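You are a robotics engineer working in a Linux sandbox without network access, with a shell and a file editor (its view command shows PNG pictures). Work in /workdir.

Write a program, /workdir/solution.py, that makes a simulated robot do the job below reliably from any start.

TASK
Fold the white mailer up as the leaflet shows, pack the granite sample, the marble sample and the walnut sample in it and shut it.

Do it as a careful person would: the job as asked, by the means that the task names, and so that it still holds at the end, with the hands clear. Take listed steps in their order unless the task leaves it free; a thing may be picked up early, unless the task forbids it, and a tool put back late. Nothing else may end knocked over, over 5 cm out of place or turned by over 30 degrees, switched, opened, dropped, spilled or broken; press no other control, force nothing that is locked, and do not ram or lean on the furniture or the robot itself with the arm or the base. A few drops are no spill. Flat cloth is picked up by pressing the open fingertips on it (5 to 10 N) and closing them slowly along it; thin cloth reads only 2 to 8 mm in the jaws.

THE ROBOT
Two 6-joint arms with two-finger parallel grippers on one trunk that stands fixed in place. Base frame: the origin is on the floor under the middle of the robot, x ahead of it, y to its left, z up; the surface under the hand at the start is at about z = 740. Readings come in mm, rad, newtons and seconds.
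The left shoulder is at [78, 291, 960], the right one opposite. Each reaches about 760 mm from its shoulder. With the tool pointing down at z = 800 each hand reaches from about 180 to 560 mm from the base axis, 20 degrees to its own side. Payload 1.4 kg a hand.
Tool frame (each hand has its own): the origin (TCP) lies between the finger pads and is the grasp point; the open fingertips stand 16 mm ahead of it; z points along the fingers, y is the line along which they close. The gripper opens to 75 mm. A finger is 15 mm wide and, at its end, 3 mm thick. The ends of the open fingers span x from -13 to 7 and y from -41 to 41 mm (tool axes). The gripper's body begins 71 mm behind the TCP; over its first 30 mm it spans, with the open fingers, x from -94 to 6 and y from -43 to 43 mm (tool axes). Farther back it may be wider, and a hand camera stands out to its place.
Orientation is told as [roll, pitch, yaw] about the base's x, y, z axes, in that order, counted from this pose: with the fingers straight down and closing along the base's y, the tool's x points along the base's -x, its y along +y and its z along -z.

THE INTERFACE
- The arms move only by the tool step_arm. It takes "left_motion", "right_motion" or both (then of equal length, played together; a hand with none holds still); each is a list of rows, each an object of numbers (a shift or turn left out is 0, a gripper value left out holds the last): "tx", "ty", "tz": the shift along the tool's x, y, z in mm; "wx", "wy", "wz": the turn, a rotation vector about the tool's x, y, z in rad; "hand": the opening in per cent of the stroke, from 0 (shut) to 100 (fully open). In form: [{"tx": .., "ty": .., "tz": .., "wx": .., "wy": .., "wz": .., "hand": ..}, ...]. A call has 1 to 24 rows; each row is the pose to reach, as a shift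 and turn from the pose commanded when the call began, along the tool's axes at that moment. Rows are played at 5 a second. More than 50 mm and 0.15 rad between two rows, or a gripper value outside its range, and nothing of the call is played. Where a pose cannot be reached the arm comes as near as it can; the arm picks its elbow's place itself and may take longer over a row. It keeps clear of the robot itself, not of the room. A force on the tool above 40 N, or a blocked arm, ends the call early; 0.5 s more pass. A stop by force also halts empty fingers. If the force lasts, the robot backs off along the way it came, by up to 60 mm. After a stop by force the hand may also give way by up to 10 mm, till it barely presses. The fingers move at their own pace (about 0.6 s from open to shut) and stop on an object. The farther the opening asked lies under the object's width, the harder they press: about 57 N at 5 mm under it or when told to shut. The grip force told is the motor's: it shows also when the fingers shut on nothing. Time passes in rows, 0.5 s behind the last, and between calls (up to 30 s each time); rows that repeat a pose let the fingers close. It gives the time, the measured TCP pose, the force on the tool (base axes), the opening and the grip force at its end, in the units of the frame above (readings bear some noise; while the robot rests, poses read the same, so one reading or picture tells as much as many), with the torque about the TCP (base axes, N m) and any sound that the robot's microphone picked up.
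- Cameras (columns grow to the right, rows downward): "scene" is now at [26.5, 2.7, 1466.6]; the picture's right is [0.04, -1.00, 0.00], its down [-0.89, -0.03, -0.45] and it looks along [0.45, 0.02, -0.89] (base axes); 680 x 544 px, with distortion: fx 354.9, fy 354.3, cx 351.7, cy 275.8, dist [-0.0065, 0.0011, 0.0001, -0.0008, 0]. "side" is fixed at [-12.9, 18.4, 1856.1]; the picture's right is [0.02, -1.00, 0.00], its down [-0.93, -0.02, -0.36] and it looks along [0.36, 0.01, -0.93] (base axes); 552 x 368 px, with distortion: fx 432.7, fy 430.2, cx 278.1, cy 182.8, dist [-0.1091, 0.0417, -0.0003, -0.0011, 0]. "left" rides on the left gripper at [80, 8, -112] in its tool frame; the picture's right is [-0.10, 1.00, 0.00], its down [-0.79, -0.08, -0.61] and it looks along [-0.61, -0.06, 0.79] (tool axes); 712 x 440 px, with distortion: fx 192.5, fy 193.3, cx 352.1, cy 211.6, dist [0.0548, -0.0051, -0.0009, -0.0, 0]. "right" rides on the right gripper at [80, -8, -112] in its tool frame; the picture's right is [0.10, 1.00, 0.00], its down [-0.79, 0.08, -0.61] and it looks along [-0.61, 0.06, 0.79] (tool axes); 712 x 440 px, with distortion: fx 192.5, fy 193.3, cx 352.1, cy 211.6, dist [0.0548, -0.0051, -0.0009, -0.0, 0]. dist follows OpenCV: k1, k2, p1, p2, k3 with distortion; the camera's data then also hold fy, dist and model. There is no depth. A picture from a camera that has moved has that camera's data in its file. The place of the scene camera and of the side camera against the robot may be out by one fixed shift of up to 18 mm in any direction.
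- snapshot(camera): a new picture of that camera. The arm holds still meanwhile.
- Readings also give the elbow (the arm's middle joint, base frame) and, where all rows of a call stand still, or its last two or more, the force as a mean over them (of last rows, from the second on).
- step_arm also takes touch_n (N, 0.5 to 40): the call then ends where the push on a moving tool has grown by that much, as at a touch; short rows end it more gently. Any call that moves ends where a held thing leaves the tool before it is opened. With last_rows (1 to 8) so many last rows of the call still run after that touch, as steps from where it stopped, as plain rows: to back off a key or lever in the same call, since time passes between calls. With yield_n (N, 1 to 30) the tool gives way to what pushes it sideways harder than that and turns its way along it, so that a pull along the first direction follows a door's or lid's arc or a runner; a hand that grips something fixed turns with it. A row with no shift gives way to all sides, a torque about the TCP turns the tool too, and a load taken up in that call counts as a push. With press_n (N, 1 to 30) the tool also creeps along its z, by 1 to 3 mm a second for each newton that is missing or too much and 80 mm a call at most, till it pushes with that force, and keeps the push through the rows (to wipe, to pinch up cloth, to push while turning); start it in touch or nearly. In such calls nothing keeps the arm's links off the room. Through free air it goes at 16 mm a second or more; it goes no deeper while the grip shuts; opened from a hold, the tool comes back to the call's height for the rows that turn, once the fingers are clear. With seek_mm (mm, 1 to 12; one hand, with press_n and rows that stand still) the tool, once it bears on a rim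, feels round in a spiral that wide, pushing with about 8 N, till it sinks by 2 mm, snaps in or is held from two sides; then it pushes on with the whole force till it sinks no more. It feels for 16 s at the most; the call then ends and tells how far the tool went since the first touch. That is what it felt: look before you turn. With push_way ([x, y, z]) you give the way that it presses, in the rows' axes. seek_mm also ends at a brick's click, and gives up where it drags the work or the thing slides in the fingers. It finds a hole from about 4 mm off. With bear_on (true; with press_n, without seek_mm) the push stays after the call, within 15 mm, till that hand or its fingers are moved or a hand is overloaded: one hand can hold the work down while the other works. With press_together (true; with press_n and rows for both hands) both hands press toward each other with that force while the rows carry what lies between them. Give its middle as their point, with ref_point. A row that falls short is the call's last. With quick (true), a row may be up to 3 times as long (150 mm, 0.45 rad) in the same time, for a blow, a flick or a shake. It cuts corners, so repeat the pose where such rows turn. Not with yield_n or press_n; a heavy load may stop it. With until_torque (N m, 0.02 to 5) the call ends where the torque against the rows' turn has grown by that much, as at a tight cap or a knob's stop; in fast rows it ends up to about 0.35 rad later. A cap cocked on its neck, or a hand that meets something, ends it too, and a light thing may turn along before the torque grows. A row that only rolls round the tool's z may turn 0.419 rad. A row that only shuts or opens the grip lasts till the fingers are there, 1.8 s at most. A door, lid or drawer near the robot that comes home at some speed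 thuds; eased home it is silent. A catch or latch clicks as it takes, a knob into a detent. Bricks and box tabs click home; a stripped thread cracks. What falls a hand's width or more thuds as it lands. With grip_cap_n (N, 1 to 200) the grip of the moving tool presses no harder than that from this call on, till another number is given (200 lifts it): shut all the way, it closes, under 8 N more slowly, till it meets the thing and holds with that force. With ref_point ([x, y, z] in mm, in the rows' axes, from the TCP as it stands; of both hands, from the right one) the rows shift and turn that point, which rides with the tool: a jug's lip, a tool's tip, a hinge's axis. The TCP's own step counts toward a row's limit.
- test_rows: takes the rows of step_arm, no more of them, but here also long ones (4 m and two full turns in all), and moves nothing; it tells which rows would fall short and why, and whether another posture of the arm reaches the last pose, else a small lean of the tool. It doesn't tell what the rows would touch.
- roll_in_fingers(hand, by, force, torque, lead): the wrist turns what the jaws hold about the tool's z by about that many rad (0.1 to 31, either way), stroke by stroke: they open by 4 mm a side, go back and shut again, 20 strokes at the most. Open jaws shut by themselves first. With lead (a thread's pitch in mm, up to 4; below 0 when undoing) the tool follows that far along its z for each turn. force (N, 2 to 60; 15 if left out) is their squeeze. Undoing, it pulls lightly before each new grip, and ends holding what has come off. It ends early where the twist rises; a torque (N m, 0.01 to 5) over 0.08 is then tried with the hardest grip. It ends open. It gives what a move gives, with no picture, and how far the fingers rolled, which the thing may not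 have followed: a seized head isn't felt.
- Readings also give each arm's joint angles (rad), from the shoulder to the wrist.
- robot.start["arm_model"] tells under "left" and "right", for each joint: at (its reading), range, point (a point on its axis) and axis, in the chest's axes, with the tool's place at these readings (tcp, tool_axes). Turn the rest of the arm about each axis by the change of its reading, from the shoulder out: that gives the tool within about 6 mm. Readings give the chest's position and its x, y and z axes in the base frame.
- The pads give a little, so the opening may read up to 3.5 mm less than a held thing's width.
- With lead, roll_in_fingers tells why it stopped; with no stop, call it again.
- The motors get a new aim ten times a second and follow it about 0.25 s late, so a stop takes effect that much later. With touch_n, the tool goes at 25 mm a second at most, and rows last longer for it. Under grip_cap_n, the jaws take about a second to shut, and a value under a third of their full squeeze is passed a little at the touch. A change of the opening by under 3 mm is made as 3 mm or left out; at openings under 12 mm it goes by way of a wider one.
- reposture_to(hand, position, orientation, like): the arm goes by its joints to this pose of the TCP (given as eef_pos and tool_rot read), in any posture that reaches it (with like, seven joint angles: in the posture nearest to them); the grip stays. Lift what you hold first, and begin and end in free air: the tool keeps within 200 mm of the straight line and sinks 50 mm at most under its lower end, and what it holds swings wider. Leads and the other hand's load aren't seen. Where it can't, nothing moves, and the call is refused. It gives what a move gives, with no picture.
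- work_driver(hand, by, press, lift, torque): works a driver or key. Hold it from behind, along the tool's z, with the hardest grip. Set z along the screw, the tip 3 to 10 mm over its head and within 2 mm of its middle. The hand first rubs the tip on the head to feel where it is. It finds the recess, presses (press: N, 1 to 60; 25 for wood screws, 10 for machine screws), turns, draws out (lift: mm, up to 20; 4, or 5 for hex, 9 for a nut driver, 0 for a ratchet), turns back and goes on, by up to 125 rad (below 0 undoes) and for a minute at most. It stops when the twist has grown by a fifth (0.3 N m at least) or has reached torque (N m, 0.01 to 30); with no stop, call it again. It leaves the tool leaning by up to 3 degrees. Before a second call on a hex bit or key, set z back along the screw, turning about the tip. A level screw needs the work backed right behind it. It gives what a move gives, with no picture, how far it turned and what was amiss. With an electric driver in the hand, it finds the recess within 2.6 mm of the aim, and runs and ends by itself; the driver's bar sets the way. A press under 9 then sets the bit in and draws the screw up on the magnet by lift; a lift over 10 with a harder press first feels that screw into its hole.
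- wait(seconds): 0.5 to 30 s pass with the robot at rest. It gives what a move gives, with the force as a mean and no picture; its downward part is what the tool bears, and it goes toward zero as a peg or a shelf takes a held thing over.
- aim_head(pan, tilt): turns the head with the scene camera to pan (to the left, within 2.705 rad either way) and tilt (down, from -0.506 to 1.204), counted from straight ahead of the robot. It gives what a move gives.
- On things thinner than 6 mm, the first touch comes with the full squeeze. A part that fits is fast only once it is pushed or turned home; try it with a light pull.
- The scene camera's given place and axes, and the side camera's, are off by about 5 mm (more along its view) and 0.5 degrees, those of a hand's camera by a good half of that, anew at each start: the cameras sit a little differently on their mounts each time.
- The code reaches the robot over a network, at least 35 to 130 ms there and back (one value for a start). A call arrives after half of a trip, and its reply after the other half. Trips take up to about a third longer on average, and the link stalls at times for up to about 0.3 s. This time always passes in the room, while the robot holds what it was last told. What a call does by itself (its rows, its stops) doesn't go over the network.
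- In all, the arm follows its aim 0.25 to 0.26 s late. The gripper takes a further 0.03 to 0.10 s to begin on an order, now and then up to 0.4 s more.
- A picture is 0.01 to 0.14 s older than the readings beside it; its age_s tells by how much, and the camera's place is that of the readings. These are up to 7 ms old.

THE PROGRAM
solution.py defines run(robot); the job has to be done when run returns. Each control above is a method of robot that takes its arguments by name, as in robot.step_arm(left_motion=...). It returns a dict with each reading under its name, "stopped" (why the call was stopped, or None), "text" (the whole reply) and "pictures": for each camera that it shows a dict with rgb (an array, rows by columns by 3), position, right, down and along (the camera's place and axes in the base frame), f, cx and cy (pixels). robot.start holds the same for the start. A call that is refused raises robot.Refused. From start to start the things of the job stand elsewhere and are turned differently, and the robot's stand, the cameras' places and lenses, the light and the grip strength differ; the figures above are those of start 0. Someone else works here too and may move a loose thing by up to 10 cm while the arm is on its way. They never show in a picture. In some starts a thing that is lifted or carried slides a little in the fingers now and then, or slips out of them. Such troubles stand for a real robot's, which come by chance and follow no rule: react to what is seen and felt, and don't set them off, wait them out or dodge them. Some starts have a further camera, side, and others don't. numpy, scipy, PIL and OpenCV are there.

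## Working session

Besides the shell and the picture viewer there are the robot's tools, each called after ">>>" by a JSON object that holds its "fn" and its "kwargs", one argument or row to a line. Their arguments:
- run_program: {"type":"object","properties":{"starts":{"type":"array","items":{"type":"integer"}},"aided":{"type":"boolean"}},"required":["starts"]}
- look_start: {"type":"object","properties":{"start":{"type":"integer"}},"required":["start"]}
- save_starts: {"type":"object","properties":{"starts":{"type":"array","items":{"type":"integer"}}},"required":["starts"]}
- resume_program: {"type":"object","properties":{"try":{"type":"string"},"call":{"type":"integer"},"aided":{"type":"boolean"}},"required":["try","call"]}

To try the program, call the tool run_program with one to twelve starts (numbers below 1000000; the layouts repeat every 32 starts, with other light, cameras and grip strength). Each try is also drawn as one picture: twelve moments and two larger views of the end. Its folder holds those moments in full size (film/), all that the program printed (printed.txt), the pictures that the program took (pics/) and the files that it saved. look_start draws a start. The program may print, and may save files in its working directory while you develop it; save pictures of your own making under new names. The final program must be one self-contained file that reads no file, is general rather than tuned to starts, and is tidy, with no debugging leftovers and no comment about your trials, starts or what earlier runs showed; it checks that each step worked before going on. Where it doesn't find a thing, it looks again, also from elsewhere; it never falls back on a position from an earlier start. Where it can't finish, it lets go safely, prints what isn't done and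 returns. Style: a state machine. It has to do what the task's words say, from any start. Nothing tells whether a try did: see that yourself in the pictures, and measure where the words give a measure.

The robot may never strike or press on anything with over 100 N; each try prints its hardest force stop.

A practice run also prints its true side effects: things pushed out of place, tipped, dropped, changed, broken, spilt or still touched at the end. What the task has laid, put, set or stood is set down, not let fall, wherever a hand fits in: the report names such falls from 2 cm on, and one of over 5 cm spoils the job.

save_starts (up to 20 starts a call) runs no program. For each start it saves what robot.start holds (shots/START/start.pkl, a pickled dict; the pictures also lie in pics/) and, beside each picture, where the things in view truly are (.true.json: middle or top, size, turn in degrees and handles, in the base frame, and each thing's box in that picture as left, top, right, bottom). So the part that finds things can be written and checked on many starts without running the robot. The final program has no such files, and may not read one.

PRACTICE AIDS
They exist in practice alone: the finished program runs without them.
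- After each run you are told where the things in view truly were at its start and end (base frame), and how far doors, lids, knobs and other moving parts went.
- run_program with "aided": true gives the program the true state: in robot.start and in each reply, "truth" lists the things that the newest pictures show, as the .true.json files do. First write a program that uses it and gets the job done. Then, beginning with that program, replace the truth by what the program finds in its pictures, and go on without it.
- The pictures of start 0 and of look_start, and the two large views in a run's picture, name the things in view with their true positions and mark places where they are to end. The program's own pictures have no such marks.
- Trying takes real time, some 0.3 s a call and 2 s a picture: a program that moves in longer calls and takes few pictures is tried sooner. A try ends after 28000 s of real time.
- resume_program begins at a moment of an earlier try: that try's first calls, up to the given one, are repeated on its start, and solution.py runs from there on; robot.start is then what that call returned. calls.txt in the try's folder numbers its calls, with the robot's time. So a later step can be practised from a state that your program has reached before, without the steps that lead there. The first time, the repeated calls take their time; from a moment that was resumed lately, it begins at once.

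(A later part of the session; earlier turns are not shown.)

```bash
cd /workdir; ls; ls dev dev/lib
```

```text
__pycache__
dev
pics
runs
shots
solution.py
start0
view
dev:
base0.py
cal_off.py
cmd.py
exp_base.py
f1.py
f10.py
f2.py
f3.py
f4.py
f5.py
f6.py
f7.py
f8.py
f9.py
fing.py
fit0.py
fit1.py
fit2.py
fits0.pkl
g0.py
g1.py
g2.py
g3.py
ik0.py
k2.py
keep.py
kin0.py
lib
mk.sh
off.py
old
show.py
stiff.py
tab.py
vis0.py
x_cmd.py

dev/lib:
a_kin.py
b_rig.py
c_box.py
x_cal.py
x_dev.py
```

```bash
cd /workdir/dev; cat lib/a_kin.py lib/b_rig.py lib/c_box.py
```

```text
import math
import re
from collections import namedtuple

import cv2
import numpy as np
from scipy.ndimage import map_coordinates
from scipy.spatial.transform import Rotation

# ---------------------------------------------------------------- geometry

TABLE = 740.0
EX, EY, EZ = np.eye(3)
DOWN = np.diag([-1.0, 1.0, -1.0])


def vec(*values):
    return np.array(values, float)


def unit(v):
    return v / (np.linalg.norm(v) + 1e-12)


def cross(a, b):
    return np.array([a[1] * b[2] - a[2] * b[1], a[2] * b[0] - a[0] * b[2], a[0] * b[1] - a[1] * b[0]])


def rot(v):
    """Rotation matrix of a rotation vector."""
    return cv2.Rodrigues(np.asarray(v, float))[0]


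def rotvec(R):
    return Rotation.from_matrix(R).as_rotvec()


def turn(axis, degrees):
    return rot(axis * math.radians(degrees))


def wrap(degrees):
    return (degrees + 180.0) % 360.0 - 180.0


def sind(degrees):
    return math.sin(math.radians(degrees))


def cosd(degrees):
    return math.cos(math.radians(degrees))


def tool_axes(pointing, camera):
    """Axes of a tool whose fingers point one way and whose camera side faces, as near as it can, another."""
    z = unit(vec(*pointing))
    x = unit(vec(*camera) - (vec(*camera) @ z) * z)
    return np.array([x, cross(z, x), z]).T


# A fingertip pose, with the opening (mm) and the force (N) that the fingertips are to exert there.
Step = namedtuple("Step", "p R grip push", defaults=(0.0, np.zeros(3)))


def blend(a, b, t):
    """The step a fraction t of the way from step a to step b."""
    return Step(a.p + (b.p - a.p) * t, a.R @ rot(rotvec(a.R.T @ b.R) * t), a.grip + (b.grip - a.grip) * t,
                a.push + (b.push - a.push) * t)


# ---------------------------------------------------------------- arms

JOINT_LOW = vec(-2.583, -1.536, 0.035, -1.536, 0.035, -2.059)
JOINT_HIGH = vec(3.019, 2.059, 3.054, 1.536, 3.107, 2.059)
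JOINT_ZERO = vec(0, 0, math.pi / 2, 0, math.pi / 2, 0)
JOINT_POINTS = vec([60, 300, 919], [80, 300, 960], [80, 300, 1224], [325, 300, 1284], [399, 300, 1284],
                   [399, 300, 1284])
LINK_MASSES = vec(0.1, 1.47, 0.98, 0.47, 0.4, 0.75)
STIFFNESS = vec(240, 330, 220, 15, 13.5, 10)
TIP = vec(0.0, 0.0, 16.0)

# Spread of the calibration terms: joint offsets, sag, play, base shift and tilt, camera mount.
ARM_SPREAD = np.concatenate([[0.015, 0.02, 0.025, 0.04, 0.03, 0.05], [1e-6, 0.001, 0.001, 0.008, 0.008, 0.01],
                             [1e-6, 0.002, 0.002, 0.003, 0.002, 0.002], [10, 10, 5], [0.008] * 3,
                             [3, 3, 3], [0.006] * 3])


def forward(side, q):
    """TCP place and axes, and the joints' points and axes, at joint angles q."""
    axes = vec([0, 0, -side], [0, 1, 0], [0, 1, 0], [0, 1, 0], [0, 0, side], [-side, 0, 0])
    R, t, points, turned = np.eye(3), np.zeros(3), [], []
    for axis, point, angle in zip(axes, JOINT_POINTS * [1, side, 1], q - JOINT_ZERO):
        points.append(R @ point + t)
        turned.append(R @ axis)
        step = rot(axis * angle)
        t = R @ (point - step @ point) + t
        R = R @ step
    tool = R @ vec([0, 0, 1], [0, 1, 0], [-1, 0, 0])
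    return R @ vec(565.3, 300 * side, 1240) + t, tool, np.array(points), np.array(turned)


def inverse(side, p, R):
    """Joint angles that put the TCP at p with axes R, or None."""
    wrist = p - 166.3 * R[:, 2] - 44 * R[:, 0] - vec(60, 300 * side, 960)
    swing = math.atan2(wrist[1], wrist[0])
    out = vec(math.cos(swing), math.sin(swing), 0)
    normal = vec(-out[1], out[0], 0)
    lean = float(np.clip(R[:, 2] @ normal, -1, 1))
    link = unit(R[:, 2] - lean * normal)
    wrist = wrist - 74 * link
    r, h = wrist @ out - 20, wrist[2]
    upper, lower, crank = 264.0, math.hypot(245, 60), math.atan2(60, 245)
    cosine = (r * r + h * h - upper ** 2 - lower ** 2) / (2 * upper * lower)
    if abs(cosine) > 1:
        return None
    bend = math.acos(cosine)
    rise = math.atan2(h, r) + math.atan2(lower * math.sin(bend), upper + lower * cosine)
    pitch = (rise - bend - crank - math.atan2(link[2], link @ out) + math.pi) % (2 * math.pi) - math.pi
    x0 = cross(normal, link)
    roll = math.atan2(R[:, 0] @ cross(R[:, 2], x0), R[:, 0] @ x0)
    return vec(-side * swing, math.pi / 2 - rise, bend + crank, pitch, math.pi / 2 + side * math.asin(lean),
               -side * roll)


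def joint_room(q):
    """How far (rad) the nearest joint is from its limit."""
    return -1.0 if q is None else float(min((q - JOINT_LOW).min(), (JOINT_HIGH - q).min()))


def body_room(side, q):
    """How far (mm) the hand is from the robot's platform and from the arm's own column."""
    p, R, points, _ = forward(side, q)
    parts = np.vstack([p + vec([0, 0, 0], [-30, 0, -45], [80, 8 * side, -112], [-44, 0, -90]) @ R.T, points[3]])
    over = np.maximum(np.abs(parts) - [157, 450, 853], 0)
    over[:, 0] *= parts[:, 0] > 0
    beside = parts - [60, 300 * side, 998]
    beside[:, 2] = np.maximum(beside[:, 2], 0)
    return min((np.linalg.norm(over, axis=1) - [17, 30, 24, 57, 45]).min(),
               (np.linalg.norm(beside, axis=1) - [77, 90, 81, 103, 94]).min())


def gravity_torques(side, q):
    p, R, points, axes = forward(side, q)
    centres = np.array([points[0], (points[1] + points[2]) / 2, (points[2] + points[3]) / 2,
                        (points[3] + points[4]) / 2, points[4] + 20 * R[:, 2], p + R @ vec(-35, 0, -90)])
    mass = np.cumsum(LINK_MASSES[::-1])[::-1]
    lever = np.cumsum((centres * LINK_MASSES[:, None])[::-1], 0)[::-1] - points * mass[:, None]
    return 9.81e-3 * (lever[:, 0] * axes[:, 1] - lever[:, 1] * axes[:, 0])


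class Arm:
    """One arm: its calibration, its commanded pose and its last readings. Poses are those of the fingertips."""

    def __init__(self, name):
        self.name = name
        self.side = 1 if name == "left" else -1
        self.base = vec(60, 300 * self.side, TABLE)
        self.terms = np.zeros(len(ARM_SPREAD))
        self.trim = np.zeros(3)
        self.command = self.read = self.joints = self.force = self.gap = self.aim = None

    def take(self, reply):
        angles = Rotation.from_euler("xyz", reply[self.name + "_tool_rot"])
        self.read = vec(*reply[self.name + "_eef_pos"]), angles.as_matrix() @ DOWN
        self.joints = np.delete(vec(*reply[self.name + "_joint angles"]), 2)
        self.force = vec(*reply[self.name + "_contact_force"])
        self.gap = reply[self.name + "_finger_gap"]

    def true_tcp(self, q, terms=None):
        c = self.terms if terms is None else terms
        torque = gravity_torques(self.side, q)
        p, R, points, _ = forward(self.side, q + c[:6] + c[6:12] * torque + c[12:18] * np.tanh(torque / 0.05))
        tilt = rot(c[21:24])
        return points[0] + tilt @ (p - points[0]) + c[18:21], tilt @ R

    def pose(self):
        """Where the fingertips truly are."""
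        p, R = self.true_tcp(self.joints)
        p = p + self.read[0] - forward(self.side, self.joints)[0]
        return Step(p + R @ TIP, R, self.gap)

    def solve(self, step):
        """The joint angles to command for a step, or None."""
        goal = step.p - step.R @ TIP
        p, R = goal, step.R
        q = inverse(self.side, p, R)
        for _ in range(2):
            if q is None:
                return None
            at, turned = self.true_tcp(q)
            p, R = p + goal - at, step.R @ turned.T @ R
            q = inverse(self.side, p, R)
        if q is not None and step.push.any():
            _, _, points, axes = forward(self.side, q)
            q = q + np.cross(axes, step.p - points) @ step.push / 1000 / STIFFNESS
        return q

    def reaches(self, step, margin=0.06):
        q = self.solve(step)
        return joint_room(q) > margin and q[2] > 0.55 and body_room(self.side, q) > 8

    def leaned(self, step):
        """The step, with the fingers leaning outward as far as the reach calls for."""
        axis = cross(unit((step.p - self.base) * [1, 1, 0]), EZ)
        for degrees in range(0, 46, 3):
            tried = step._replace(R=turn(axis, degrees) @ step.R)
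            if self.reaches(tried):
                return tried
        return step

    def resync(self):
        grip = self.gap if self.aim is None else self.aim.grip
        self.command, self.aim, self.trim = self.read, self.pose()._replace(grip=grip), np.zeros(3)


# ---------------------------------------------------------------- motion

class Trouble(Exception):
    """A step of the job did not work."""


class Rig:
    """Both arms, moved through true fingertip poses."""

    def __init__(self, robot):
        self.robot = robot
        self.carrying = False
        self.left, self.right = self.arms = Arm("left"), Arm("right")
        self.take(robot.start)
        for arm in self.arms:
            arm.resync()

    def take(self, reply):
        self.reply = reply
        for arm in self.arms:
            arm.take(reply)

    def other(self, arm):
        return self.left if arm is self.right else self.right

    def move(self, *jobs, speed=25.0, **options):
        """Moves arms along straight lines through their steps, at so many mm a row. False if it was stopped."""
        plans = []
        for arm, way in jobs:
            at, steps = arm.aim, []
            for step in way if isinstance(way, list) else [way]:
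                count = max(np.linalg.norm(step.p - at.p) / speed, np.linalg.norm(rotvec(at.R.T @ step.R)) / 0.11,
                            np.linalg.norm(step.push - at.push) / 5, 1)
                count = math.ceil(count - 1e-6)
                steps += [blend(at, step, i / count) for i in range(1, count + 1)]
                at = step
            plans.append((arm, [(step, arm.solve(step._replace(p=step.p + arm.trim))) for step in steps]))
        return self.play(plans, options)

    def swing(self, *jobs):
        """Moves arms by their joints through free air, each through its steps."""
        plans = []
        for arm, way in jobs:
            arm.trim = np.zeros(3)
            at, rows = inverse(arm.side, *arm.command), []
            at = arm.joints if at is None else at
            for step in way if isinstance(way, list) else [way]:
                q = arm.solve(step)
                if q is None:
                    raise Trouble(f"the {arm.name} hand can't reach {step.p.round()}")
                count = math.ceil(max(np.abs(q - at)[:3].sum() / 0.1, np.abs(q - at).sum() / 0.2, 1))
                rows += [(step, at + (q - at) * i / count) for i in range(1, count + 1)]
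                at = q
            plans.append((arm, rows))
        return self.play(plans, {})

    def play(self, plans, options):
        """Plays rows of (step, joint angles). A call that ends because card slid off the fingers is taken up again."""
        plans = [(arm, self.spaced(arm, rows)) for arm, rows in plans]
        length = max(len(rows) for _, rows in plans)
        plans = [(arm, rows + rows[-1:] * (length - len(rows))) for arm, rows in plans]
        for first in range(0, length, 24):
            motion = {}
            for arm, rows in plans:
                p0, R0 = arm.command
                motion[arm.name + "_motion"] = [
                    dict(zip(("tx", "ty", "tz", "wx", "wy", "wz", "hand"),
                             map(float, (*R0.T @ (p - p0), *rotvec(R0.T @ R), np.clip(step.grip / 0.75, 0, 100)))))
                    for step, p, R in rows[first:first + 24]]
            self.take(self.robot.step_arm(**motion, **options))
            halted = self.reply["stopped"] or "short" in self.reply["text"]
            for arm, rows in plans:
                step, p, R = rows[first:first + 24][-1]
                arm.aim, arm.command = step, (p, R)
                if halted:
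                    arm.resync()
            lost = re.search(r"row (\d+).*held thing left", self.reply["text"])
            if lost and not self.carrying:
                done = min(first + int(lost[1]), length - 1)
                return self.play([(arm, [(step, inverse(arm.side, p, R)) for step, p, R in rows[done:]])
                                  for arm, rows in plans], options)
            if halted and "touch_n" in options and self.reply["stopped"]:
                return False
            if halted:
                raise Trouble("a move ended early: " + str(self.reply["stopped"] or "out of reach"))
        return True

    @staticmethod
    def spaced(arm, rows):
        """TCP poses for the rows' joint angles, with more rows put in where one would be too long."""
        out, at = [], Step(*arm.command)
        for step, q in rows:
            if joint_room(q) < 0.004:
                raise Trouble(f"the {arm.name} hand can't reach {step.p.round()}")
            to = Step(*forward(arm.side, q)[:2])
            count = math.ceil(max(np.linalg.norm(to.p - at.p) / 45, np.linalg.norm(rotvec(at.R.T @ to.R)) / 0.14, 0.5))
            out += [(step, *blend(at, to, i / count)[:2]) for i in range(1, count + 1)]
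            at = to
        return out

    def settle(self, *arms, tolerance=0.8):
        """Takes out what the soft joints leave of the way, in free air."""
        for _ in range(3):
            errors = [(arm, arm.aim.p - arm.pose().p) for arm in arms]
            errors = [(arm, error) for arm, error in errors if np.linalg.norm(error) > tolerance]
            if not errors:
                return
            for arm, error in errors:
                arm.trim = np.clip(arm.trim + 0.9 * error, -8, 8)
            self.move(*[(arm, arm.aim) for arm, _ in errors])

    def wait(self, seconds):
        self.take(self.robot.wait(seconds=seconds))


# ---------------------------------------------------------------- the mailer

# The mailer's own axes: X along the front wall to the right, Y toward the lid, Z up; the origin is under the floor's
# middle. A panel is (parent, a point of its crease, the way it extends from there, its outline), all of the flat blank.
def mirrored(points, sx=-1, sy=1):
    return [(x * sx, y * sy) for x, y in points]


def both_halves(half):
    return half + mirrored(half)[::-1]


EAR = [(105, 63.5), (108, 63.5), (160, 65), (163.7, 69), (163.7, 106.8), (138.7, 120.6), (105, 123)]
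WING = [(97, 127.4), (100.1, 127.6), (114.5, 132.2), (129.2, 144.4), (142, 161.3), (152, 178.4), (152.1, 219.1),
        (97, 238.4)]
PANELS = {
    "floor": (None, (0, 0), (0, 1), both_halves([(108.3, -61.5), (108.3, 61.5)])),
    "front": ("floor", (0, -61.5), (0, -1), both_halves([(105, -61.5), (105, -124.7), (10, -124.8), (7, -118), (2, -115)])),
    "back": ("floor", (0, 61.5), (0, 1), both_halves([(105, 61.5), (105, 124.5)])),
    "lid": ("back", (0, 124.5), (0, 1), both_halves([(98.5, 124.5), (98.5, 244.3)])),
    "tuck": ("lid", (0, 244.3), (0, 1), both_halves([(93, 244.3), (93, 284.8), (86.7, 295.7), (75.5, 301.9)])),
}
for sx, end in ((-1, "left "), (1, "right ")):
    PANELS.update({
        end + "front ear": ("front", (105 * sx, 0), (sx, 0), mirrored(EAR, sx, -1)),
        end + "back ear": ("back", (105 * sx, 0), (sx, 0), mirrored(EAR, sx)),
        end + "wing": ("lid", (97 * sx, 0), (sx, 0), mirrored(WING, sx)),
        end + "outer": ("floor", (108.3 * sx, 0), (sx, 0),
                        mirrored([(108.3, -62), (171.3, -63), (171.3, 63), (108.3, 62)], sx)),
        end + "top": (end + "outer", (171.3 * sx, 0), (sx, 0),
                      mirrored([(171.3, -61), (178, -59.1), (178, 59.1), (171.3, 61)], sx)),
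        end + "inner": (end + "top", (178 * sx, 0), (sx, 0),
                        mirrored([(178, -59.1), (241.3, -56), (241.3, 56), (178, 59.1)], sx)),
    })


class Mailer:
    """Where the mailer lies and how far each crease is folded (degrees)."""

    def __init__(self, x, y, yaw, folds=()):
        self.origin, self.yaw, self.axes = vec(x, y, TABLE), yaw, turn(EZ, yaw)
        self.folds = {name: 0.0 for name in PANELS} | dict(folds)

    def at(self, X, Y, Z):
        return self.origin + self.axes @ vec(X, Y, Z)

    def local(self, p):
        return (p - self.origin) @ self.axes

    def placing(self, name, folds=None):
        """Rotation and shift that take a panel's points from the flat blank to the mailer as it is folded."""
        parent, crease, way, _ = PANELS[name]
        if parent is None:
            return np.eye(3), np.zeros(3)
        R, t = self.placing(parent, folds)
        angle = (folds or {}).get(name, self.folds[name])
        fold, pivot = turn(vec(way[1], -way[0], 0), angle), vec(*crease, 1.5)
        return R @ fold, R @ (pivot - fold @ pivot) + t

    def points(self, name, flat, folds=None):
        """Base-frame places of points (X, Y, Z of the flat blank) on a panel."""
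        R, t = self.placing(name, folds)
        return (np.asarray(flat, float) @ R.T + t) @ self.axes.T + self.origin


class Hand:
    """An arm's steps in the mailer's axes, with X counted toward the arm's own side."""

    def __init__(self, arm, mailer):
        self.arm, self.mailer, self.end = arm, mailer, arm.name + " "
        self.axes = mailer.axes * [-arm.side, 1, 1]

    def __call__(self, place, pointing, camera, grip=0.0, push=(0, 0, 0)):
        R = tool_axes(self.axes @ pointing, self.axes @ camera)
        return self.arm.leaned(Step(self.mailer.origin + self.axes @ place, R, grip, self.axes @ push))

    def local(self, p):
        return (p - self.mailer.origin) @ self.axes
```

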